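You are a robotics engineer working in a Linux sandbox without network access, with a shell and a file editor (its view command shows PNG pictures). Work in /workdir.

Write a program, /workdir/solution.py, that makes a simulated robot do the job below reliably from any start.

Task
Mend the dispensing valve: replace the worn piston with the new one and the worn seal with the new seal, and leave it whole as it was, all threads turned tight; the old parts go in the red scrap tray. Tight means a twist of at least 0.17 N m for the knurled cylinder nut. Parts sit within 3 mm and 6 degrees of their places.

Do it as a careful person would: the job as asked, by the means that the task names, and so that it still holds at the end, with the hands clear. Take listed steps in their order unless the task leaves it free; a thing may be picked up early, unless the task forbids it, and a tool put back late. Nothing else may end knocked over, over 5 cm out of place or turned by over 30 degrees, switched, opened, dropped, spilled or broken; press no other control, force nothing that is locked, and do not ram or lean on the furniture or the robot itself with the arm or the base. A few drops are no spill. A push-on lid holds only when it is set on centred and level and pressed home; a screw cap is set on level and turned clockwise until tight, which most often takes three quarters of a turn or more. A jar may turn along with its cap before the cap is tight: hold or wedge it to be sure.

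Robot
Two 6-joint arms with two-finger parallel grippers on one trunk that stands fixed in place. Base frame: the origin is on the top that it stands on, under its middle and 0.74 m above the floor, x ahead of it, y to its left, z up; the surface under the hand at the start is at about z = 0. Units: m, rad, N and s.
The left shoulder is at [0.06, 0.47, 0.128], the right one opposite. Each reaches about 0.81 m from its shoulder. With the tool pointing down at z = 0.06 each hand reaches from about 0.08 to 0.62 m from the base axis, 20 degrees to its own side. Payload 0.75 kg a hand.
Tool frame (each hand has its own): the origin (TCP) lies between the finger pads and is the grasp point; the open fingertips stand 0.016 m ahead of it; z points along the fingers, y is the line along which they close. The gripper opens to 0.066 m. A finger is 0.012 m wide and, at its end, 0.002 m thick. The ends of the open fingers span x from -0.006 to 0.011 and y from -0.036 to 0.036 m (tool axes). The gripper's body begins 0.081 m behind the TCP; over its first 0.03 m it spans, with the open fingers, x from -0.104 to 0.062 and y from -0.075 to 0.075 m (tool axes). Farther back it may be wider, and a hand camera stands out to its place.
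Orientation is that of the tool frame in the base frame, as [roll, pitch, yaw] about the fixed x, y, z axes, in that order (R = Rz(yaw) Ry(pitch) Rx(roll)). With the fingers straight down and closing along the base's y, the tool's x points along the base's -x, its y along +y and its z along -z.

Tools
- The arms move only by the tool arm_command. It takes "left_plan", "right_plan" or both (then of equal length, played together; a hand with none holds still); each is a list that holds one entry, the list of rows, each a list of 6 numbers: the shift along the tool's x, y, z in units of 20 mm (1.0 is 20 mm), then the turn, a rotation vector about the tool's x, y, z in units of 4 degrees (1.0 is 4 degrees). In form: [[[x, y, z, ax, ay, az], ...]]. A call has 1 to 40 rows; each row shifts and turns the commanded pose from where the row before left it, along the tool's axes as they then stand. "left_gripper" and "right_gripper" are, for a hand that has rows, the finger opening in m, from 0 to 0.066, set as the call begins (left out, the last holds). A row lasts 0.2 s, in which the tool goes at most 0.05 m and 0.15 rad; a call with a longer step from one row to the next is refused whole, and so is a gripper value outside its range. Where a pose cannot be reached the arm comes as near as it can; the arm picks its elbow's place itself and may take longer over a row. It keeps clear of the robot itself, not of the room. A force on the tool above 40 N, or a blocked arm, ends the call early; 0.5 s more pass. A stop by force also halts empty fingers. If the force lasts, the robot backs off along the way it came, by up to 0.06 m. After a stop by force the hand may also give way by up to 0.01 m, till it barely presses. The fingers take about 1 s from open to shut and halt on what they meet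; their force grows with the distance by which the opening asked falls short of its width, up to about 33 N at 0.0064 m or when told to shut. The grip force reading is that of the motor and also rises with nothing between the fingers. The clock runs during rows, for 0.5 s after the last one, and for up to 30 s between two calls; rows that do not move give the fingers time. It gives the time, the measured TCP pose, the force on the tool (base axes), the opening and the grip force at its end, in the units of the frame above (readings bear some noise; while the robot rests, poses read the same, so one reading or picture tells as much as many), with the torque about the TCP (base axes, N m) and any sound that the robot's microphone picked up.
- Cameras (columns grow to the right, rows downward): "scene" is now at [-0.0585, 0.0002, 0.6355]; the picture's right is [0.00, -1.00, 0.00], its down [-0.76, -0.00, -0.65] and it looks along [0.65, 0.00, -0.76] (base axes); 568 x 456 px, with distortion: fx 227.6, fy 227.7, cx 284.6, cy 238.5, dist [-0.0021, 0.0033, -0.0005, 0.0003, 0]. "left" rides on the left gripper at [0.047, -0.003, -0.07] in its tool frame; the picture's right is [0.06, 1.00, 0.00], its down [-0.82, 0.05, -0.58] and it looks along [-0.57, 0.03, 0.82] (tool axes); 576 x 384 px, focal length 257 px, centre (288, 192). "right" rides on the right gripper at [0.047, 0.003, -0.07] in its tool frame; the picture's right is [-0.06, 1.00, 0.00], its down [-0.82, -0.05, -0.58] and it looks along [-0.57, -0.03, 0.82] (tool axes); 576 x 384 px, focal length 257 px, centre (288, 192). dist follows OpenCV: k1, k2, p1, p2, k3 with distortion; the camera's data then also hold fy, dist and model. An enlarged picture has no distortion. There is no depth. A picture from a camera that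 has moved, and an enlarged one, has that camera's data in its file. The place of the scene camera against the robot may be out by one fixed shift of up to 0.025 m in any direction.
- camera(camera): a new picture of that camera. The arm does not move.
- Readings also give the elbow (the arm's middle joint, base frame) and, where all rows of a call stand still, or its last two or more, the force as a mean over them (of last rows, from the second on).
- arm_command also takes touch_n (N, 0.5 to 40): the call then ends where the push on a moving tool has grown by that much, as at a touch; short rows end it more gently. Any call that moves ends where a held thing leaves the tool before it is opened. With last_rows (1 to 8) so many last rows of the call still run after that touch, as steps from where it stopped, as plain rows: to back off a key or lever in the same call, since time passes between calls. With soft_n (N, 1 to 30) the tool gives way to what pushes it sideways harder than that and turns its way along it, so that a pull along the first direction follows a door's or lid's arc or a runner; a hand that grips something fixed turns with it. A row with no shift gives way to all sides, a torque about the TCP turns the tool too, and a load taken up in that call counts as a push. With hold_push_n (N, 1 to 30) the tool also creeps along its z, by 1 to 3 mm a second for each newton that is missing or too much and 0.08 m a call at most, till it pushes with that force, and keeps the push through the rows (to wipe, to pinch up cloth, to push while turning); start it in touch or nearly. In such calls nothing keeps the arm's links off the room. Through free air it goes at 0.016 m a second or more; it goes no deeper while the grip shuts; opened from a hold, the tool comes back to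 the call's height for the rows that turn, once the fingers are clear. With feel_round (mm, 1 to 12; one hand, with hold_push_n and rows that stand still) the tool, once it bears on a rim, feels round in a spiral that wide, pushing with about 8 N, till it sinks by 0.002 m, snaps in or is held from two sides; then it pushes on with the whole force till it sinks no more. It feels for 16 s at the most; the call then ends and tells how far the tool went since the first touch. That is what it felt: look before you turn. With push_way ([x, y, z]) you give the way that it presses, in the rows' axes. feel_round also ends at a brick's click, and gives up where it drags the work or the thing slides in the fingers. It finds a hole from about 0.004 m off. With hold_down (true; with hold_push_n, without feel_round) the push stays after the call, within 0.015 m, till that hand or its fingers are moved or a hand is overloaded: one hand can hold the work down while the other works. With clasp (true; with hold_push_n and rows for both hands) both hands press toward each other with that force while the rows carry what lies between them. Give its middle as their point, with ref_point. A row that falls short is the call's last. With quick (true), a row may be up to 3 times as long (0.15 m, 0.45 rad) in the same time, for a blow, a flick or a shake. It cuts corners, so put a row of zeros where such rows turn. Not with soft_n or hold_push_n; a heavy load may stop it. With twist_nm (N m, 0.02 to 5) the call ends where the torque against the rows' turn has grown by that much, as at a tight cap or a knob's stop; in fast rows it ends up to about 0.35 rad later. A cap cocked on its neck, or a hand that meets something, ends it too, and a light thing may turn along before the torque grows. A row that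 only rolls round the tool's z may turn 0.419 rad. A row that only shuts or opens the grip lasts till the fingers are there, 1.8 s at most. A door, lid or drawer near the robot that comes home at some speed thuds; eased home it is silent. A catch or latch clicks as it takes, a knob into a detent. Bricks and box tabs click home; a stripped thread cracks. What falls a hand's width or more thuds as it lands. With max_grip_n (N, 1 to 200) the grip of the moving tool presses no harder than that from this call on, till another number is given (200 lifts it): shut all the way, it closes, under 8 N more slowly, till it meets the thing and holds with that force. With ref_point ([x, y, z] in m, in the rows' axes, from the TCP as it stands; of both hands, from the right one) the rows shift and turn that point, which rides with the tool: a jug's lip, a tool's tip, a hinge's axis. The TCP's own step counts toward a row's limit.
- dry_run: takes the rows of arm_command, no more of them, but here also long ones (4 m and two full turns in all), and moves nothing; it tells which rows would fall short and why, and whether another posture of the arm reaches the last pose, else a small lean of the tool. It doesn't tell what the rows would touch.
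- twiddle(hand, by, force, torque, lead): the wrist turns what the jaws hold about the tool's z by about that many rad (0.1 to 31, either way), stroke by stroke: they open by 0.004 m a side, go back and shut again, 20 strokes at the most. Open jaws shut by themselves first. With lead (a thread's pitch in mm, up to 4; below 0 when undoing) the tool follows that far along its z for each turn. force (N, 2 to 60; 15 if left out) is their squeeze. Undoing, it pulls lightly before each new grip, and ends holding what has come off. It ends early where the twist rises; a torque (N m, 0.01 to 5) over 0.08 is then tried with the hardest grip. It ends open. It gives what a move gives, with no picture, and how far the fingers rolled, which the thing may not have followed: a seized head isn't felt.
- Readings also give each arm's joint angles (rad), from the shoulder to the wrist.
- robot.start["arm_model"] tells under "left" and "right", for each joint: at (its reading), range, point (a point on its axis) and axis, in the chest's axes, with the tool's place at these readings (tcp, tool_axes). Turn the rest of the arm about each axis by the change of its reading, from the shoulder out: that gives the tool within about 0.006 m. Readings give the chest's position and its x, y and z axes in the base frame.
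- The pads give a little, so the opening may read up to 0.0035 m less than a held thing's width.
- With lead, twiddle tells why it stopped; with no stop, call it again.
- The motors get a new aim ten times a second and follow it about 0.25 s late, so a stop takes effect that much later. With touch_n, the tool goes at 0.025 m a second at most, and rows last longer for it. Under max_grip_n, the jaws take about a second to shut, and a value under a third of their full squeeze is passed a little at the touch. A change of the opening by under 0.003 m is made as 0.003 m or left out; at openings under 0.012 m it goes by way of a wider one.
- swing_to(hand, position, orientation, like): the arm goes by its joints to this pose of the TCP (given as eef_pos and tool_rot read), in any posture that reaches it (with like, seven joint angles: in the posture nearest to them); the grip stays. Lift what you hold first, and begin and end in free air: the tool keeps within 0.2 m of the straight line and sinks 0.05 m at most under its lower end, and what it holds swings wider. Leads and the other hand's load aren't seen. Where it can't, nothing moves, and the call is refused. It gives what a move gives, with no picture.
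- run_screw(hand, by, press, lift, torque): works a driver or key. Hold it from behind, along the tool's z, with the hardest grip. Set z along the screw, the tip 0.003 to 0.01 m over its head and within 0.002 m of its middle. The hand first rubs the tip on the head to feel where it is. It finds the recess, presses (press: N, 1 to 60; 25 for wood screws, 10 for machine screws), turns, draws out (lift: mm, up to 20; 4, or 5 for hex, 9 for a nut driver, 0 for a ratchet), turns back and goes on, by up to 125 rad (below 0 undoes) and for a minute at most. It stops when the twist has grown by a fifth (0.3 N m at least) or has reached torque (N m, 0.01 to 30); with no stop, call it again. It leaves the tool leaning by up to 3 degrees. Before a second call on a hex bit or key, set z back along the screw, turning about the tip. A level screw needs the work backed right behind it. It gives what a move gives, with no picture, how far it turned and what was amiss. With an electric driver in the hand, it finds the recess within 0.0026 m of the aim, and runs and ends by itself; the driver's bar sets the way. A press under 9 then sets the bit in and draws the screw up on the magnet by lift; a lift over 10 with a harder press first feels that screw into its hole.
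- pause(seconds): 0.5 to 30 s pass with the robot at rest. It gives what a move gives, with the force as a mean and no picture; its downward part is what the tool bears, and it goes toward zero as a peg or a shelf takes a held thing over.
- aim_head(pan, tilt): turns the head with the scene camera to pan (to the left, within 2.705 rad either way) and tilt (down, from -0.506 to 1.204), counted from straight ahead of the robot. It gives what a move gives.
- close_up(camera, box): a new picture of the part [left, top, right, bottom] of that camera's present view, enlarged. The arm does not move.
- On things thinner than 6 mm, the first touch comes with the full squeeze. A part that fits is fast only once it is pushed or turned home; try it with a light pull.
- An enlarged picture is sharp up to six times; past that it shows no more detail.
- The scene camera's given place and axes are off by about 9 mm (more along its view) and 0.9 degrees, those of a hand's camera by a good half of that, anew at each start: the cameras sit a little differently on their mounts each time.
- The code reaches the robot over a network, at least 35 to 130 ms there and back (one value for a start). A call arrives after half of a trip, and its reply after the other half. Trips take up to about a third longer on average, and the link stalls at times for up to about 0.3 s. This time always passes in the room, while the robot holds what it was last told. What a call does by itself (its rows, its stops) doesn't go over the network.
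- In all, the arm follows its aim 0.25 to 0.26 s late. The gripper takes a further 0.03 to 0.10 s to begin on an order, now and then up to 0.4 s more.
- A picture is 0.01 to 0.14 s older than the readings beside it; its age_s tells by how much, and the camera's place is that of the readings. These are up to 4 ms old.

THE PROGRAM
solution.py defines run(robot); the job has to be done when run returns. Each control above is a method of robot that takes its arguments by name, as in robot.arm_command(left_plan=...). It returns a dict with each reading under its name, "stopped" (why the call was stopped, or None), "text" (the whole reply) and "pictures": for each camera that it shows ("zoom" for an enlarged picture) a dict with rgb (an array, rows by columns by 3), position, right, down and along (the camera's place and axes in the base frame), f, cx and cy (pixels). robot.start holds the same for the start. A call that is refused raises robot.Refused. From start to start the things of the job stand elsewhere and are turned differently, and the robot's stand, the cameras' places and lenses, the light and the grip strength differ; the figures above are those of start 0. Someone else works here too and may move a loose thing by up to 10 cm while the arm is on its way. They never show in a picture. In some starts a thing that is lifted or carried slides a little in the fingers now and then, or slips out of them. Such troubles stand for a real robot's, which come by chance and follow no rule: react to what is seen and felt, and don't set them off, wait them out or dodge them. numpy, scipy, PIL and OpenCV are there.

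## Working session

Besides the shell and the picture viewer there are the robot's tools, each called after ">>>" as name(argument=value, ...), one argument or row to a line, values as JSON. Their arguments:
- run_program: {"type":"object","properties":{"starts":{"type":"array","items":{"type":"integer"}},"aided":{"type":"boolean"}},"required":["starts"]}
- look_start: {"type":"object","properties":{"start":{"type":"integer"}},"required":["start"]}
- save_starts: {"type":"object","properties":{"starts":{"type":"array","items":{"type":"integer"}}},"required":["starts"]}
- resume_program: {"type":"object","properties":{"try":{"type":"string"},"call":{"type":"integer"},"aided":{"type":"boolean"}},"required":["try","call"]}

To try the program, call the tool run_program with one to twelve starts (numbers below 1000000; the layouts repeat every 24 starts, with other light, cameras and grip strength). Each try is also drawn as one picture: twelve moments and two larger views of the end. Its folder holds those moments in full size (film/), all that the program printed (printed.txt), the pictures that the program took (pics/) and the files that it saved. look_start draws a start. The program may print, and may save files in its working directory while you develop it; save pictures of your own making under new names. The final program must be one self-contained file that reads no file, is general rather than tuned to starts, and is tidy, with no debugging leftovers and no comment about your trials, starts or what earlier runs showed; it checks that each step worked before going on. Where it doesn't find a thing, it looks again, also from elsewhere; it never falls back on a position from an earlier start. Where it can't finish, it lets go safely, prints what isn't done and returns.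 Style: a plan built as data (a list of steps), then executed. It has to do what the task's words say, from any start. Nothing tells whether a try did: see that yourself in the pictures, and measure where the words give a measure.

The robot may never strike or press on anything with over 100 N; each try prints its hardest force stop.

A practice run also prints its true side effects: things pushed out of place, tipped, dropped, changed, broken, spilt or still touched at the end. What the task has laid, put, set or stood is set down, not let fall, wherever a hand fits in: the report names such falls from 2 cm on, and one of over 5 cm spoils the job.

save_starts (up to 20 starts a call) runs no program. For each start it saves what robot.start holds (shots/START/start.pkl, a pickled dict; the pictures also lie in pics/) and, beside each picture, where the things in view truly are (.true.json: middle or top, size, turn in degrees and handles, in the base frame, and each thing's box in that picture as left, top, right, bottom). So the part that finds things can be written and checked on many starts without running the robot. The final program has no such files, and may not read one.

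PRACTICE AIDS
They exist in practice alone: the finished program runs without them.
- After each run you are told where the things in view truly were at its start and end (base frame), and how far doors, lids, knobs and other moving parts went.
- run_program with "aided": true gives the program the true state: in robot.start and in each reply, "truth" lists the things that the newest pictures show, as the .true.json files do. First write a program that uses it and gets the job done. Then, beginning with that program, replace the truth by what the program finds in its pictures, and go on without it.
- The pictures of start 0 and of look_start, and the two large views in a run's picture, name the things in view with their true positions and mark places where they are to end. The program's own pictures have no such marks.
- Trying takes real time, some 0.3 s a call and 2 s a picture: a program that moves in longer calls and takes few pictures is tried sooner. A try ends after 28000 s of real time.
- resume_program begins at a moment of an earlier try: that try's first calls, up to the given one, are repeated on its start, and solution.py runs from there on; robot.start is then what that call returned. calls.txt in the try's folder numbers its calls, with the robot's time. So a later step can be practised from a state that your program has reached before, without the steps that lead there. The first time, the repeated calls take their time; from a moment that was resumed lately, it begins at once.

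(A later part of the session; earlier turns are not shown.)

```bash
cd /workdir/dev; cat find.py arm.py
```

```text
from model import *
# ---------------------------------------------------------------- finding things in pictures

class Chart:
    """A square of a level plane as a view shows it, seen from straight above; known things hide parts of it."""

    def __init__(self, view, known, middle, reach, cell):
        self.view, self.middle, self.cell, self.half = view, np.asarray(middle, float), cell, int(reach / cell)
        steps = np.arange(-self.half, self.half + 1) * cell
        self.points = self.middle + np.stack(np.meshgrid(steps, steps, [0], indexing="ij"), -1)[:, :, 0]
        pixels = view.project(self.points)
        self.rgb, self.seen = view.colours(pixels), view.inside(pixels, 1)
        self.tints = tints(self.rgb) - view.mat
        self.mat = self.seen & (np.linalg.norm(self.tints, axis=-1) < 0.13)
        self.hidden = ~self.seen | self.shadow(known, 0.002)
        self.other = np.float32(~self.mat & ~self.hidden)

    def shadow(self, things, grow=0.0):
        """The cells in front of or behind the things."""
        mask, eye = np.zeros(self.seen.shape, np.uint8), self.view.T[:3, 3]
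        for shape, T in things:
            for corners in shape.corners:
                ways = apply(T, corners) - eye
                cast = eye + ways * (self.middle[2] - eye[2]) / np.minimum(ways[:, 2:], -0.005)
                cells = np.clip((cast - self.middle)[:, 1::-1] / self.cell + self.half, -3e4, 3e4)
                cv2.fillConvexPoly(mask, cv2.convexHull(np.int32(np.rint(cells * 16))), 1, cv2.LINE_8, 4)
        return self.widen(mask, grow)

    def widen(self, mask, by):
        size = 2 * int(round(by / self.cell)) + 1
        return cv2.dilate(np.uint8(mask), cv2.getStructuringElement(cv2.MORPH_ELLIPSE, (size, size))) > 0

    def evidence(self, kind):
        """For each cell: 1 for the kind's colour, -1 for another, 0 where the view cannot tell."""
        along, across = np.moveaxis(self.tints @ np.c_[kind.tint, kind.tint[::-1] * [1, -1]] / (kind.tint @ kind.tint), -1, 0)
        likeness = np.clip(5 * np.min([along - 0.4, 2.2 - along, 0.2 + 0.5 * along - np.abs(across)], axis=0), -1, 1)
        o_ring = (self.tints[..., 0] < -0.12) & (self.tints[..., 1] < 0)
        return np.float32(np.where(self.hidden | o_ring, 0, likeness))

    def scores(self, evidence, inside, kind):
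        """How well an outline, laid on each cell in turn, holds the evidence and has bare mat round it."""
        rim = self.widen(inside, 0.9 * kind.radius) & ~self.widen(inside, 0.25 * kind.radius)
        far = np.abs(np.argwhere(rim) - self.half).max(initial=1)
        part = (slice(self.half - far, self.half + far + 1),) * 2
        total = cv2.filter2D(evidence, -1, np.float32(inside[part]), borderType=cv2.BORDER_CONSTANT)
        total -= cv2.filter2D(self.other, -1, np.float32(rim[part]), borderType=cv2.BORDER_CONSTANT)
        return total * self.cell ** 2 / (np.pi * kind.radius ** 2)


def candidates(view, kind, known, middle, reach):
    """Places within the reach where a patch of the kind's size and colour shows, the likeliest first."""
    chart = Chart(view, known, [middle[0], middle[1], min(kind.anchor[2], 0.025)], reach, kind.radius / 6)
    disc = np.linalg.norm(chart.points - chart.middle, axis=-1) < 1.1 * kind.radius
    scores = chart.scores(chart.evidence(kind), disc, kind)
    peaks = (scores > 0.12) & (scores == cv2.dilate(scores, np.ones((17, 17))))
    return chart.points[peaks][np.argsort(-scores[peaks])]


def on_ray(view, kind, point, tilt, heading):
    """The pose at rest in which the kind's anchor is seen in the direction of a point."""
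    height = apply(kind.lying(np.zeros(3), tilt, heading), kind.anchor)[2]
    return kind.lying(view.at_height(view.project(point), height) * [1, 1, 0], tilt, heading)


def guesses(view, kind, known, point):
    """For each way of lying, the pose near a point whose outline suits the colours best, with its score."""
    extent = np.linalg.norm(np.vstack(kind.shape.corners) - kind.anchor, axis=1).max()
    chart = Chart(view, known, point, 1.8 * extent + 1.5 * kind.radius, kind.radius / 14)
    evidence, best = chart.evidence(kind), {}
    near = np.linalg.norm(chart.points - chart.middle, axis=-1) < 1.2 * kind.radius
    for tilt in kind.tilts:
        for heading in kind.headings(tilt, np.radians(10)):
            inside = chart.shadow([(kind.shape, on_ray(view, kind, point, tilt, heading))])
            scores = np.where(near, chart.scores(evidence, inside, kind), -9)
            if scores.max() > best.get(tilt, (0,))[0]:
                best[tilt] = scores.max(), on_ray(view, kind, chart.points.reshape(-1, 3)[scores.argmax()], tilt, heading)
    return sorted(best.values(), key=lambda guess: -guess[0])


def refine(view, kind, T, screens, spread, reaches=(2.5, 1.5, 1, 0.6, 0.4), search=0):
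    """The pose next to T at which the kind's edges fit the picture, and how well they do."""
    def place(step):
        return nudged(T @ pose(kind.anchor), step) @ pose(-kind.anchor)

    match = fit([(view, kind.shape, place, screens)], spread, np.array(reaches) * MM, search)
    return place(match.numbers), match


def colour_score(view, kind, T, known):
    """The mean evidence within the kind's outline at a pose, and the share of that outline that can be judged."""
    chart = Chart(view, known, apply(T, kind.anchor), 4 * kind.radius, kind.radius / 14)
    evidence = chart.evidence(kind)[chart.shadow([(kind.shape, T)])]
    return evidence.sum() / max(np.count_nonzero(evidence), 1), np.count_nonzero(evidence) / max(len(evidence), 1)


def identify(view, kind, known, point, rise=0.0003):
    """The pose of a thing of this kind that lies near a point and how sure that is; rise is the doubt in its height."""
    found, tried = (0.0, None), guesses(view, kind, known, point)
    for score, guess in tried:
        if score > 0.7 * tried[0][0]:
            T, match = refine(view, kind, guess, known, [0.004, 0.004, rise, 0.01, 0.01, 0.1])
            colour, judged = colour_score(view, kind, T, known)
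            sure = match.share * np.clip(colour + 0.4, 0, 1) * min(1, judged / 0.4) * (score / tried[0][0]) ** 2
            log('     guess tilt %.0f score %.2f share %.2f n %d colour %.2f judged %.2f sure %.2f' % (np.degrees(angle(T[:3, 2], EZ)), score, match.share, match.count, colour, judged, sure), apply(T, kind.anchor) * 1000)  #dev
            found = max(found, (sure, T), key=lambda pair: pair[0])
    return found


def clutter(chart):
    """Points on the near faces of whatever else stands on the mat, each as tall as the patch that it hides allows."""
    eye, stuff = chart.view.T[:3, 3], cv2.morphologyEx(chart.other, cv2.MORPH_OPEN, np.ones((3, 3)))
    stuff = cv2.morphologyEx(stuff, cv2.MORPH_CLOSE, np.ones((3, 3))) > 0
    ranges, points = np.arange(0.2, 1.0, chart.cell), [np.zeros((0, 3))]
    for bearing in np.arange(-1.0, 0.75, 0.012):
        line = eye * [1, 1, 0] + np.outer(ranges, [np.cos(bearing), np.sin(bearing), 0])
        cells = np.clip(np.rint((line - chart.middle)[:, :2] / chart.cell).astype(int) + chart.half, 0, 2 * chart.half)
        for first, last in np.flatnonzero(np.diff(np.r_[0, stuff[tuple(cells.T)], 0])).reshape(-1, 2):
            height = min(eye[2] * (1 - ranges[first] / ranges[last - 1]), 0.28)
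            points.append(line[first] + np.outer(np.arange(height, 0, -0.008), EZ))
    return np.vstack(points)
from kin import *
from find import *
class Trouble(Exception):
    """Something did not go as it should."""


MOUNTS = {side: pose([0.0472, -0.0029 * s, -0.07], Rotation.from_matrix(np.c_[
    [0.0594 * s, 0.9982, 0], [-0.8167, 0.0486 * s, -0.5749], [-0.5739, 0.0348 * s, 0.8182]]).as_matrix())
    for side, s in (("left", 1), ("right", -1))}
STIFFNESS = np.array([45, 265, 230, 78, 37, 10.4])
SAG = np.array([0, -11, -4, 0, 0, 0]) * 0.001
FRICTION = np.array([3, 17, 10, 2, 5, 3]) * 0.001
HOME = np.array([0, -0.35, 1.6, 0, 1.89, 0])


class Arm:
    """One arm: where its tool truly is in the valve's frame, and moves that allow for its soft, sticky joints.

    Errors holds the offsets of the six joints, three sags, the valve's shift and turn, and what is left over near the
    present posture. Band holds, for each joint, the middle and the half width of the lag at which it stays put.
    """

    def __init__(self, robot, side):
        self.robot, self.side, self.chain = robot, side, Chain(robot.start, side)
        self.mount, self.mat = MOUNTS[side], mat_tint(robot.start["pictures"][side])
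        self.valve, self.errors, self.calibrated = np.eye(4), np.zeros(18), False
        self.doubt = np.diag(np.r_[[0.025] * 6, [0.012] * 3, 0.02, 0.02, 0.03, [0.0007] * 3, [0.003] * 3] ** 2)
        self.band = np.c_[SAG, FRICTION]
        self.band_doubt = np.array([np.diag([0.005, 0.3 * half]) ** 2 for half in FRICTION])
        self.read(robot.start)
        self.seen_at, self.command = self.q, None

    def read(self, reply):
        self.width = reply[self.side + "_width"]
        self.q = self.blend(np.array(reply[self.side + "_joint angles"])[JOINTS], read_pose(reply, self.side))
        self.last = {k: reply.get(k) for k in ("clock", self.side + "_ft_force", self.side + "_ft_torque", self.side + "_gripper_force", "sound", "stopped")}  #dev
        if reply.get("sound") or reply.get("stopped"): log("   !!", reply["text"][:300].replace("\n", " | "))  #dev

    def blend(self, q, T):
        """The joint angles that agree best with a reading of the joints and a reading of the pose."""
        here, J = self.chain.forward(q)
        weight = 1 / np.repeat([0.0001, 0.001], 3) ** 2
        return q + np.linalg.solve(J.T @ (weight[:, None] * J) + np.eye(6) / 0.001 ** 2, J.T @ (weight * gap(here, T)))

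    def bent(self, q, errors):
        """The true joint angles: the read ones with their offsets and their sag under the arm's weight."""
        T, J = self.chain.forward(q)
        lever = (J[2] + 0.1 * np.cross(J[3:].T, -T[:3, 2])[:, 2]) / 0.3
        return q + errors[:6] + np.r_[0, errors[6], errors[7], errors[8], errors[8], 0] * lever

    def frame(self, errors):
        """The robot's base in the valve's frame."""
        return inv(nudged(self.valve, np.r_[errors[9:11], 0, 0, 0, errors[11]]))

    def tool_at(self, q, errors):
        return nudged(self.frame(errors) @ self.chain.forward(self.bent(q, errors))[0], errors[12:])

    @property
    def tool(self):
        return self.tool_at(self.q, self.errors)

    @property
    def base(self):
        return self.frame(self.errors)

    @property
    def fingers(self):
        return fingers_shape(round(self.width, 4)), self.tool

    def body(self):
        """The solids of the whole arm with their poses."""
        bones = apply(self.base, self.chain.bones(self.q))
        links = [(LINK, pose(a, swing(EZ, b - a))) for a, b in zip(bones, bones[1:])]
        return [self.fingers, (HAND, self.tool), *links]

    def angles(self, goal, q=None):
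        """The joint readings, next to q or in the usual posture, at which the tool truly has this pose; or None."""
        goal = inv(self.base) @ nudged(goal, -self.errors[12:])
        true = self.chain.solve(goal, self.chain.guess(goal) if q is None else self.bent(q, self.errors))
        if true is None:
            return None
        q = true - self.errors[:6]
        return q + true - self.bent(q, self.errors)

    def picture(self, at=None, radius=0.0):
        """A view from the hand camera, enlarged round a point if one is given."""
        if at is None:
            picture = self.robot.camera(camera=self.side)["pictures"][self.side]
        else:
            whole = View(self.robot.start["pictures"][self.side], self.tool @ self.mount)
            picture = self.robot.close_up(camera=self.side, box=whole.box(at, radius))["pictures"]["zoom"]
        view = View(picture, mat=self.mat)
        self.q = self.blend(self.q, view.T @ inv(MOUNTS[self.side]))
        view.T = self.tool @ self.mount
        return view

    def learn(self, camera, information):
        """Takes in a measurement of where the hand camera is."""
        travel = np.abs(self.q - self.seen_at).max()
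        kept = np.r_[np.ones(12), np.full(6, np.exp(-travel / 0.25) * 0.95)]
        fresh = np.r_[np.zeros(12), [0.0007] * 3, [0.003] * 3] ** 2 * (1 - kept ** 2)
        before, doubt = self.errors * kept, self.doubt * np.outer(kept, kept) + np.diag(fresh)
        noise = np.linalg.inv(information + np.eye(6)) * 0.7 ** 2 + np.diag(np.repeat([0.0001, 0.001], 3) ** 2)
        errors = before
        for _ in range(3):
            here = self.tool_at(self.q, errors) @ self.mount
            H = np.stack([gap(here, self.tool_at(self.q, errors + step) @ self.mount) for step in np.eye(18) * 1e-6], 1) / 1e-6
            gain = doubt @ H.T @ np.linalg.inv(H @ doubt @ H.T + noise)
            errors = before + gain @ (gap(here, camera) + H @ (errors - before))
        self.errors, self.doubt, self.seen_at = errors, (np.eye(18) - gain @ H) @ doubt, self.q

    def find_mount(self):
        """Measures how the camera sits on the hand, from the fingers' edges at two openings."""
        sights, start = [], self.mount
        for width, radius in ((0.018, 0.024), (0.044, 0.036)):
            self.grip(width)
            view = self.picture(apply(self.tool, [0, 0, 0.004]), radius)
            view.T = start
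            sights.append((view, finger_edges(self.width), lambda x: start @ inv(nudged(start, x)), ()))
        match = fit(sights, [0.005] * 3 + [0.008] * 3, np.array([3, 2, 1.2, 0.6, 0.3, 0.2]) * MM, search=0.012)
        log("  mount", self.side, "share %.2f" % match.share, match.count, match.numbers * 1000)  #dev
        if match.share > 0.6:
            self.mount = nudged(start, match.numbers)
        return match.share > 0.6

    def send(self, rows, **options):
        """Plays rows; a stop leaves the commanded pose near the tool, but not known exactly."""
        for first in range(0, len(rows), 40):
            reply = self.robot.arm_command(**{self.side + "_plan": [rows[first:first + 40]]}, **options)
            self.read(reply)
            if reply["stopped"]:
                self.command = self.chain.forward(self.q + self.band[:, 0])[0]
                self.band_doubt[:, 0, 0] += self.band[:, 1] ** 2
                raise Trouble("the %s arm was stopped: %s" % (self.side, reply["stopped"]))

    def synchronise(self):
        """Makes the commanded pose known exactly, by a swing to where the tool is; for free air only."""
        q = self.q + SAG
        self.command = self.chain.forward(q)[0]
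        self.read(self.robot.swing_to(hand=self.side, position=self.command[:3, 3].tolist(), like=np.insert(q, 2, 0).tolist(),
                                      orientation=Rotation.from_matrix(self.command[:3, :3]).as_euler("xyz").tolist()))
        self.band[:, 0] = SAG
        self.band_doubt[:, 0, 0] += 0.003 ** 2

    def play(self, commands, **options):
        """Takes the commanded pose through those of these joint angles."""
        rows = []
        for q in commands:
            whole = gap(self.command, self.chain.forward(q)[0])
            parts = int(max(np.linalg.norm(whole[:3]) / 0.048, np.linalg.norm(whole[3:]) / 0.145)) + 1
            for _ in range(parts):
                after = nudged(self.command, whole / parts)
                step = inv(self.command) @ after
                rows.append(np.r_[step[:3, 3] / 0.02, np.degrees(rotvec(step)) / 4].tolist())
                self.command = after
        self.send(rows, **options)

    def between(self, a, b, pace):
        """Joint angles on the straight way from a to b, a row's travel apart."""
        J = self.chain.forward((a + b) / 2)[1]
        parts = int(max(np.linalg.norm(J[:3] @ (b - a)) / pace, np.abs(b - a).max() / 0.13, np.linalg.norm(J[3:] @ (b - a)) / 0.13)) + 1
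        return list(a + np.outer(np.arange(1, parts + 1) / parts, b - a))

    def follow(self, path, force=None, free=True):
        """Goes through joint angles, each joint led by as much as its friction takes.

        With force, the tool also presses that hard at the end. Only a free move teaches the joints' dead bands.
        """
        path = np.array([self.q, *path])
        path = np.vstack([path[:-1], path[-2] + np.outer([0.7, 1], path[-1] - path[-2])])
        bias, half = self.band.T
        commands, way, mark = [], np.zeros(6), path[0]
        for before, q in zip(path, path[1:]):
            going = np.abs(q - mark) > 0.0003
            way, mark = np.where(going, np.sign(q - mark), way), np.where(going, q, mark)
            if not commands:
                commands.append(before + bias + 0.9 * way * half)
            commands.append(q + bias + way * half)
        lead = commands[-1]
        if force is None:
            commands += [lead, lead, path[-1] + bias + 0.3 * way * half]
        else:
            extra = self.levers(np.zeros(3)).T @ force / STIFFNESS
            commands += [lead + extra * share for share in (0, 0, 0.2, 0.4, 0.6, 0.8, 1, 1, 1)]
        self.play(commands)
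        if free and force is None:
            self.learn_bands(lead - self.q, way, path)

    def learn_bands(self, lag, way, path):
        self.band_doubt[:, 0, 0] += (0.0005 + 0.01 * min(np.abs(path[-1] - path[0])[:5].max(), 0.5)) ** 2
        self.band_doubt[:, 1, 1] += 0.0002 ** 2
        for j in np.flatnonzero(way):
            H = np.array([1, way[j]])
            turned = (self.q[j] - (path[:, j].min() if way[j] > 0 else path[:, j].max())) * way[j]
            surprise = lag[j] - H @ self.band[j]
            if abs(surprise) < 0.03 and (turned > 0.0015 or surprise * way[j] > 0):
                gain = self.band_doubt[j] @ H / (H @ self.band_doubt[j] @ H + 0.0008 ** 2)
                self.band[j] += gain * surprise
                self.band_doubt[j] -= np.outer(gain, H @ self.band_doubt[j])

    def move(self, goal, pace=0.01, **options):
        """Goes to a pose along a straight line."""
        T, path = self.tool, [self.q]
        whole = gap(T, goal)
        parts = int(max(np.linalg.norm(whole[:3]) / pace, np.linalg.norm(whole[3:]) / min(0.13, 6 * pace))) + 1
        for k in range(1, parts + 1):
            path.append(self.angles(nudged(T, whole * k / parts), path[-1]))
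            if path[-1] is None or np.abs(path[-1] - path[-2]).max() > 0.6:
                raise Trouble("the %s arm cannot reach there" % self.side)
        self.follow(path[1:], **options)
        log("    move t %.0f miss" % self.last["clock"], gap(goal, self.tool) * 1000, "w %.4f" % self.width, "F", self.last[self.side + "_ft_force"])  #dev

    def settle(self, goal, within, tries=2):
        """Moves until the tool is this near to the goal."""
        for _ in range(tries):
            miss = gap(self.tool, goal)
            if np.linalg.norm(miss[:3]) > within or np.linalg.norm(miss[3:]) > 0.012:
                self.move(goal, pace=np.clip(np.linalg.norm(miss[:3]) / 4, 0.003, 0.01))

    @property
    def aim(self):
        """The joint angles of the commanded pose."""
        return self.chain.solve(self.command, self.q)

    def levers(self, point):
        """How fast each joint moves a point of the tool."""
        T, J = self.chain.forward(self.q)
        return self.base[:3, :3] @ (J[:3] + np.cross(J[3:].T, T[:3, :3] @ point).T)

    def trim(self, point, target, within=0.0004, tries=8):
        """Pulses two joints until the shoulder alone would lower a point of the tool onto the target."""
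        boost, last = np.zeros(2), np.zeros(2)
        for attempt in range(tries + 1):
            J, miss = self.levers(point), target - apply(self.tool, point)
            flatten = np.c_[np.eye(2), -J[:2, 1] / J[2, 1]]
            J, miss = flatten @ J, flatten @ miss
            if np.linalg.norm(miss) < within or attempt == tries:
                log("    trimmed in", attempt, miss * 1000)  #dev
                return
            pair = max([[3, 4], [0, 4], [3, 2], [0, 2]], key=lambda pair: min(np.linalg.svd(J[:, pair])[1][-1], 0.1))
            turn = np.linalg.solve(J[:, pair], miss)
            turn *= np.abs(turn) * np.linalg.norm(J[:, pair], axis=0) > 0.45 * within
            boost = np.where(turn * last > 0.5 * last ** 2, boost + 0.002, 0 * boost)
            rest, pulse, last = self.aim, self.aim, turn
            rest[pair] = np.where(turn != 0, (self.q + self.band[:, 0])[pair] + turn, rest[pair])
            pulse[pair] = rest[pair] + np.sign(turn) * (self.band[pair, 1] + boost) + 0.5 * turn
            self.play([pulse, pulse, rest])

    def sink(self, point, depth):
        """Lowers a point of the tool with the shoulder alone, while friction holds the other joints."""
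        start, turn = self.aim, -depth / self.levers(point)[2, 1]
        edge = self.q[1] + self.band[1, 0] + np.sign(turn) * self.band[1, 1]
        shares = np.r_[np.linspace(0, 1, int(abs(depth) / 0.002) + 2), 1]
        self.play([np.r_[start[0], edge + share * turn, start[2:]] for share in shares])

    def grip(self, width, force=200):
        """Sets the fingers while the arm rests."""
        rows = 4 + int(abs(width - self.width) > 0.04) * 2
        self.play([self.q + self.band[:, 0]] * rows, max_grip_n=force, **{self.side + "_gripper": float(width)})

    def roll(self, to, pace=0.4, sink=0.0):
        """Commands the wrist to an angle, which rises anticlockwise as seen from behind, and the tool on along its z."""
        turn = to - self.aim[5]
        rows = int(abs(turn) / pace) + 1
        self.command = spun(self.command, -turn) @ pose(EZ * sink)
        self.send([[0, 0, sink / 0.02, 0, 0, 0]] * bool(sink) + [[0, 0, 0, 0, 0, -np.degrees(turn / rows) / 4]] * rows + [[0] * 6])
```

```bash
cd /workdir/dev; cat bench.py plan.py
```

```text
from arm import *
# ---------------------------------------------------------------- the bench and what is where on it

class Thing:
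    """One thing: its pose T in the valve's frame if that is known, or the arm that holds it and that arm's grasp.

    A part of the valve has a seat, and meets it so much higher as its entry says.
    """

    def __init__(self, name, kind, seat=None, entry=0, seated=False):
        self.name, self.kind, self.entry, self.seated = name, kind, entry * MM, seated
        self.seat = None if seat is None else pose(np.array(seat) * MM)
        self.T = self.seat if seated else None
        self.arm = self.grasp = None

    @property
    def pose(self):
        return self.arm.tool @ inv(self.grasp) if self.arm else self.T

    @property
    def middle(self):
        return apply(self.pose, self.kind.anchor)

    def seen_at(self, T):
        """Takes a new pose, turned about its own axis so as to be most like the old one."""
        if self.T is not None:
            turn = inv(T) @ self.T
            turn = np.arctan2(turn[1, 0] - turn[0, 1], turn[0, 0] + turn[1, 1])
            T = spun(T, self.kind.step * round(turn / self.kind.step))
        self.T = T


class Head:
    """The scene camera; fix takes the poses that it gives into the valve's frame."""

    def __init__(self, robot):
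        self.robot, self.mat, self.fix, self.whole = robot, mat_tint(robot.start["pictures"]["scene"]), np.eye(4), None

    def turn(self, pan, tilt):
        self.robot.aim_head(pan=pan, tilt=tilt)
        self.picture()

    def picture(self, at=None, radius=0.0):
        if at is None:
            picture = self.whole = self.robot.camera(camera="scene")["pictures"]["scene"]
        else:
            box = View(self.whole).box(apply(inv(self.fix), at), radius)
            picture = self.robot.close_up(camera="scene", box=box)["pictures"]["zoom"]
        view = View(picture, mat=self.mat)
        view.T = self.fix @ view.T
        return view


class Bench:
    """The robot and the things round it."""

    def __init__(self, robot):
        self.robot, self.head = robot, Head(robot)
        self.left, self.right = self.arms = Arm(robot, "left"), Arm(robot, "right")
        self.things = {thing.name: thing for thing in (
            Thing("left nut", NUT, (0, STUD, 124), 9, True), Thing("right nut", NUT, (0, -STUD, 124), 9, True),
            Thing("cylinder", CYLINDER, (0, 0, 72), 61, True), Thing("spring", SPRING, (0, 0, 98), 10, True),
            Thing("worn piston", WORN_PISTON, (0, 0, 50), 34, True), Thing("worn seal", WORN_SEAL, (0, 0, 62), 10, True),
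            Thing("tray", TRAY), Thing("holder", HOLDER),
            Thing("new piston", PISTON, (0, 0, 50), 34), Thing("new seal", SEAL, (0, 0, 62), 10))}
        self.clutter, self.bare = np.zeros((0, 3)), np.zeros((0, 3))

    def held_by(self, arm):
        return next((thing for thing in self.things.values() if thing.arm is arm), None)

    def valve(self, but=None):
        """The solids of the valve as far as it is put together, with their poses."""
        parts = [thing for thing in self.things.values() if thing.seated and thing is not but]
        if self.things["cylinder"].seated:
            parts = [thing for thing in parts if thing.kind in (CYLINDER, NUT)]
        return [(STAND, np.eye(4))] + [(thing.kind.shape, thing.T) for thing in parts]

    def loose(self, but=None):
        return [(thing.kind.shape, thing.pose) for thing in self.things.values()
                if not thing.seated and thing is not but and thing.pose is not None]

    def screens(self, camera, but=None):
        """All that may hide something from a camera."""
        robot = [camera.fingers] if camera in self.arms else self.left.body() + self.right.body()
        return self.valve(but) + self.loose(but) + robot

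    def cloud(self, but=None):
        """Points on all that the hand has to keep clear of."""
        solids = self.valve(but) + self.loose(but) + [(HEAD_POLE, self.left.base)]
        return np.vstack([apply(T, shape.skin) for shape, T in solids] + [self.clutter])

    def find_valve(self, camera, view, near, reach):
        """The valve's pose in the frame of a view, found by its blue cylinder, or None."""
        lift, T = pose(self.things["cylinder"].seat[:3, 3]), view.T
        view.T = inv(lift) @ T
        best = (0.5, None)
        for point in candidates(view, CYLINDER, [], near, reach)[:3]:
            for _, guess in guesses(view, CYLINDER, [], point):
                close = camera.picture(apply(lift, point), 0.11)
                close.T = inv(guess) @ close.T
                before = close.T
                match = register(close, self.valve(), [camera.fingers] if camera in self.arms else [], 0.01,
                                 (0.03, 0.05 if camera in self.arms else 0.016), (6, 5, 4, 3, 2, 1.5, 1, 0.7))
                log("  valve? share %.2f n %d" % (match.share, match.count), guess[:3, 3] * 1000, match.numbers * 1000); keep("valve", close, self.valve())  #dev
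                if match.share > best[0]:
                    best = match.share, guess @ before @ inv(close.T)
            if best[1] is not None:
                break
        view.T = T
        return best[1]

    def look(self, arm):
        """Corrects where the arm thinks its hand is, by the valve in its camera's picture."""
        view = arm.picture()
        before = view.T  #dev
        if not arm.calibrated:
            valve = self.find_valve(arm, view, np.zeros(3), 0.1)
            if valve is None:
                return False
            view.T = inv(valve) @ view.T
        match = register(view, self.valve(), self.loose() + [arm.fingers])
        log("   look share %.2f n %d" % (match.share, match.count), gap(before @ inv(arm.mount), view.T @ inv(arm.mount)) * 1000); keep("look", view, self.valve(), self.loose() + [arm.fingers])  #dev
        good = match.share > 0.5 and match.count > 40
        if good:
            arm.learn(view.T, match.information)
        return good

    def seek(self, camera, view, thing, near=(0, -0.03, 0), reach=0.36):
        """Searches a view for a loose thing, with a closer look at each likely patch."""
        known, best = self.screens(camera, thing), (0.42, None)
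        for point in candidates(view, thing.kind, known, near, reach)[:5]:
            close = camera.picture(point, 2 * thing.kind.radius + 0.02)
            sure, T = identify(close, thing.kind, known, point, 0.003 if camera in self.arms else 0.0003)
            log("   seek", thing.name, point * 1000, "sure %.2f" % sure); keep("seek", close, [(thing.kind.shape, T)] if sure else [], known)  #dev
            best = max(best, (sure, T), key=lambda pair: pair[0])
            if best[0] > 0.55:
                break
        if best[1] is not None:
            thing.seen_at(best[1])
            self.clutter = self.clutter[np.linalg.norm((self.clutter - thing.middle)[:, :2], axis=1) > 1.5 * thing.kind.radius + 0.01]
        return best[1] is not None

    def glance(self):
        """Checks with the head that the loose things are where they were, and searches for those that are not."""
        view = self.head.picture(np.array([0, 0.02, 0]), 0.33)
        keep("glance", view, self.loose(), self.valve())  #dev
        for thing in self.things.values():
            if thing.seated or thing.arm or self.scrapped(thing):
                continue
            if thing.T is not None:
                colour, judged = colour_score(view, thing.kind, thing.T, self.screens(self.head, thing))
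                if judged < 0.5 or colour > (0.4 if thing.kind is TRAY else -0.5):
                    continue
                log("   gone:", thing.name, "colour %.2f judged %.2f" % (colour, judged))  #dev
            if not self.seek(self.head, view, thing, reach=0.45 if thing.kind is TRAY else 0.36):
                thing.T = None

    def scrapped(self, thing):
        tray = self.things["tray"]
        if thing.kind not in (WORN_PISTON, WORN_SEAL) or thing.T is None or thing.arm or tray.T is None:
            return False
        return bool(np.all(np.abs(apply(inv(tray.T), thing.middle)) < [0.06, 0.045, 0.05]))

    def chart(self):
        """Notes with the head where the mat is bare and what else stands on it."""
        view = self.head.picture()
        known = self.screens(self.head)
        chart = Chart(view, known, (0.1, 0, 0), 0.6, 0.005)
        chart.other *= ~chart.shadow(known, 0.012)
        self.clutter = clutter(chart)
        self.bare = chart.points[::4, ::4][~chart.widen(~chart.mat | chart.hidden, 0.04)[::4, ::4]]
from bench import *
# ---------------------------------------------------------------- planning

LEANS = np.radians(np.arange(-165, 181, 15))
HANDOVER = np.array([0.16, 0.0, 0.0])


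def first(pair):
    return pair[0]


def rise(thing, T):
    """How far a thing at T goes straight up before it is carried: clear of the studs if it is on the valve."""
    return max(0.145 - T[2, 3], 0.02) if np.linalg.norm(T[:2, 3]) < 0.04 and T[2, 3] > 0.04 else 0.035


def room(tool, width, cloud, floor=-1.0):
    """The room round a hand at a pose; for the fingers, only what stands above the floor counts."""
    local = apply(inv(tool), cloud)
    near = np.all(np.abs(local - [-0.02, 0, -0.11]) < [0.12, 0.11, 0.16], axis=1)
    fingers = fingers_shape(round(width, 3)).distance(local[near & (cloud[:, 2] > floor)])
    return min(fingers, HAND.distance(local[near]) - 0.004, HAND.bottom(tool) - 0.006, 0.03)


def forearm_room(arm, q, cloud):
    _, elbow, wrist = apply(arm.base, arm.chain.bones(q))
    along = np.clip((cloud - elbow) @ (wrist - elbow) / np.sum((wrist - elbow) ** 2), 0, 1)
    return np.linalg.norm(cloud - elbow - np.outer(along, wrist - elbow), axis=1).min(initial=1) - 0.045


def posture(arm, tools, width, cloud, floor=-1.0):
    """What it costs the arm to take its tool through some poses; endless if it cannot, or has no room."""
    slant, shoulder = angle(tools[0][:3, 2], -EZ), apply(arm.base, arm.chain.points[1])
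    stretch = max(np.linalg.norm(apply(tool, -EZ * WRIST) - shoulder) for tool in tools)
    if slant > 1.0 or stretch > 0.59:
        return np.inf
    space = 1
    for tool in tools:
        space = min(space, room(tool, width, cloud, floor))
        if space < 0.004:
            return np.inf
    q = arm.angles(tools[0])
    if q is None or q[4] < 0.35 or abs(q[3]) > 1.3 or abs(q[5]) > 2.9 or np.any(q[1:5] > arm.chain.limits[1, 1:5] - 0.08):
        return np.inf
    if forearm_room(arm, q, cloud) < 0.01:
        return np.inf
    return slant ** 2 + 0.6 * (1 - space / 0.03) ** 3 + 8 * max(stretch - 0.56, 0) + 0.02 * q[5] ** 2 + 0.05 * q[3] ** 2


def stance(arm, thing, poses, grasp, cloud):
    """Of some poses of a thing, the one at which the arm holds it best by a grasp: (cost, pose)."""
    best, kind = (np.inf, None), thing.kind
    for T in poses:
        tool = T @ grasp
        if abs(tool[2, 1]) > 0.15 or tool[2, 2] > -0.5:
            continue
        tips = fingers_shape(round(kind.opening, 3)).bottom(tool)
        if tips > kind.shape.bottom(T):
            near = cloud[np.abs(cloud - tool[:3, 3]).max(1) < 0.3]
            tools = [tool, backed(tool), moved(tool, EZ * rise(thing, T))]
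            best = min(best, (posture(arm, tools, kind.opening, near, tips - 0.0005), T), key=first)
    return best


def bare_spots(bench, thing, count, handover=False):
    """Places on the mat with room round them: to park a thing, or to hand it over to the left arm."""
    away = np.linalg.norm((bench.bare - apply(bench.left.base, bench.left.chain.points[1]))[:, :2], axis=1)
    spots = bench.bare[(away > 0.27) & (away < 0.54)]
    free = cKDTree(bench.cloud(thing)[:, :2]).query(spots[:, :2])[0] - thing.kind.radius
    middle = np.linalg.norm(spots - apply(bench.left.base, HANDOVER), axis=1)
    cost = middle if handover else np.linalg.norm(spots, axis=1) + 2 * np.maximum(0.15 - middle, 0)
    cost = cost + 4 * np.maximum(0.055 - free, 0) + 100 * (free < 0.02 + 0.02 * handover)
    for other in bench.things.values():
        if other.kind in (PISTON, SEAL) and other is not thing and other.T is not None and not other.seated:
            cost += 2 * np.maximum(0.12 - np.linalg.norm((spots - other.middle)[:, :2], axis=1), 0)
    chosen = []
    for k in np.argsort(cost):
        if cost[k] < 100 and len(chosen) < count and all(np.linalg.norm(spots[k] - spot) > 0.05 for spot in chosen):
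            chosen.append(spots[k])
    return chosen


def rests(kind, spots, tilt):
    """The poses in which a thing may be set down on some spots."""
    return [kind.lying(spot, tilt, heading) for spot in spots for heading in kind.headings(tilt, np.radians(30))]


def spins(kind, poses):
    return [alike for T in poses for alike in kind.alike(T)]


def parking_places(bench, thing):
    return spins(thing.kind, rests(thing.kind, bare_spots(bench, thing, 2), thing.kind.laid))


def tray_places(bench, thing):
    """The poses in the tray that keep the thing clear of the walls and of what is in it."""
    tray, cloud, kind = bench.things["tray"].T, bench.cloud(thing), thing.kind
    cloud = cloud[(cloud[:, 2] > 0.012) & (np.linalg.norm(cloud - tray[:3, 3], axis=1) < 0.1)]
    spots = [apply(tray, [x, 0, 0]) * [1, 1, 0] + EZ * 0.004 for x in (-0.04, -0.02, 0, 0.02, 0.04)]
    return spins(kind, [T for T in rests(kind, spots, kind.laid) if kind.shape.distance(apply(inv(T), cloud)) > 0.009])


def seat_places(bench, thing):
    return thing.kind.alike(thing.seat) if thing.kind.round else [thing.seat]


def picks(arm, thing, T, cloud, most=np.pi):
    """For each lean of the hand by which the arm can take a thing that is at T: (cost, lean, the pose spun to suit)."""
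    kind = thing.kind
    found = [(lean, stance(arm, thing, kind.alike(T), kind.grasp(lean), cloud)) for lean in LEANS if abs(lean) < most + 0.01]
    return sorted([(cost, lean, T) for lean, (cost, T) in found if cost < np.inf], key=first)


def direct(bench, thing, places, on_valve):
    """The best way for the left arm to take a thing to one of some places: (arm, grasp), or None."""
    arm, kind, cloud, best = bench.left, thing.kind, bench.cloud(thing), (np.inf, None)
    for cost, lean, T in picks(arm, thing, thing.T, cloud, kind.lean if on_valve else np.pi):
        if cost < best[0]:
            grasp = inv(thing.T) @ T @ kind.grasp(lean)
            cost += stance(arm, thing, places, kind.grasp(lean) if kind.round else grasp, cloud)[0]
            best = min(best, (cost, (arm, grasp)), key=first)
    return best[1]


def relay(bench, thing):
    """A move by either arm to a place on the mat from which the thing is easier to fit: (arm, grasp, places), or None."""
    kind, cloud, tilt = thing.kind, bench.cloud(thing), angle(thing.T[:3, 2], EZ)
    ways = [(cost + 0.2 * (arm is bench.right), arm, lean, T) for arm in bench.arms for cost, lean, T in picks(arm, thing, thing.T, cloud)]
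    tilts = [laid for laid in kind.tilts if kind.laid <= laid <= max(tilt + 0.1, kind.laid)]
    spots, best = bare_spots(bench, thing, 6, True), (np.inf, None)
    for laid in tilts:
        least = 3 * max(laid - 0.8 - kind.lean, 0)
        for place in rests(kind, spots, laid):
            options = [(cost + stance(arm, thing, kind.alike(place), kind.grasp(lean), cloud)[0], arm, lean, T)
                       for cost, arm, lean, T in ways if cost + least < best[0]]
            cost, arm, lean, T = min(options, key=first, default=(np.inf, None, 0, None))
            if cost + least < best[0]:
                cost += min([more + turn ** 2 + 2 * (abs(turn) > kind.lean + 0.01) for more, turn, _ in
                             picks(bench.left, thing, place, cloud, max(laid, kind.lean))], default=np.inf)
                best = min(best, (cost, (arm, inv(thing.T) @ T @ kind.grasp(lean), kind.alike(place))), key=first)
    return best[1]


def route(bench, arm, goal):
    """Joint angles that take the arm, with what it holds, to the goal's; the shoulder lifts it over what is between."""
    held = bench.held_by(arm)
    cloud = bench.cloud(held)

    def space(q):
        tool = arm.tool_at(q, arm.errors)
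        least = min(room(tool, arm.width, cloud), forearm_room(arm, q, cloud), tool[2, 3] - 0.016)
        if held:
            T, shape = tool @ inv(held.grasp), held.kind.shape
            least = min(least, shape.bottom(T), shape.distance(apply(inv(T), cloud[np.abs(cloud - T[:3, 3]).max(1) < 0.1])))
        return least

    def clear(path, need):
        return all(space(q) > need for q in path)

    def tops(q):
        """The points above one end that can be reached with nearly as much room as there is at that end."""
        need, below = min(space(q) / 2, 0.008), q
        for lift in (0, 0.05, 0.1, 0.16, 0.24, 0.34, 0.5):
            top = q - [0, lift, 0, 0, 0, 0]
            if lift and not clear(arm.between(below, top, 0.015), need):
                return
            below = top
            if space(top) > 0.02:
                yield lift, top

    ends = list(tops(goal))
    for _, up, a, back, b in sorted([(up + back, up, a, back, b) for up, a in tops(arm.q) for back, b in ends], key=first):
        if clear(arm.between(a, b, 0.02), 0.02):
            rising, sinking = arm.between(arm.q, a, 0.018) + [a], [b] + arm.between(b, goal, 0.018)
            return rising * bool(up) + arm.between(a, b, 0.04) + sinking * bool(back)
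    raise Trouble("the %s arm has no free way" % arm.side)


def viewpoint(bench, arm, at, yaw, slant, distance):
    """A pose, as near as may be to a yaw and a slant, from which the hand camera has a point in sight; or None."""
    cloud, best = bench.cloud(), (np.inf, None)
    for turn in np.radians([0, -25, 25, -50, 50]):
        for more in (0, -0.25, -0.5):
            R = down(yaw + turn) @ rot(EY * (slant + more))
            tool = pose(at - R @ [0.015, 0, distance], R)
            if room(tool, 0.066, cloud) > 0.025 and posture(arm, [tool], 0.066, cloud) < np.inf:
                best = min(best, (turn ** 2 + 3 * more ** 2, tool), key=first)
    return best[1]
```

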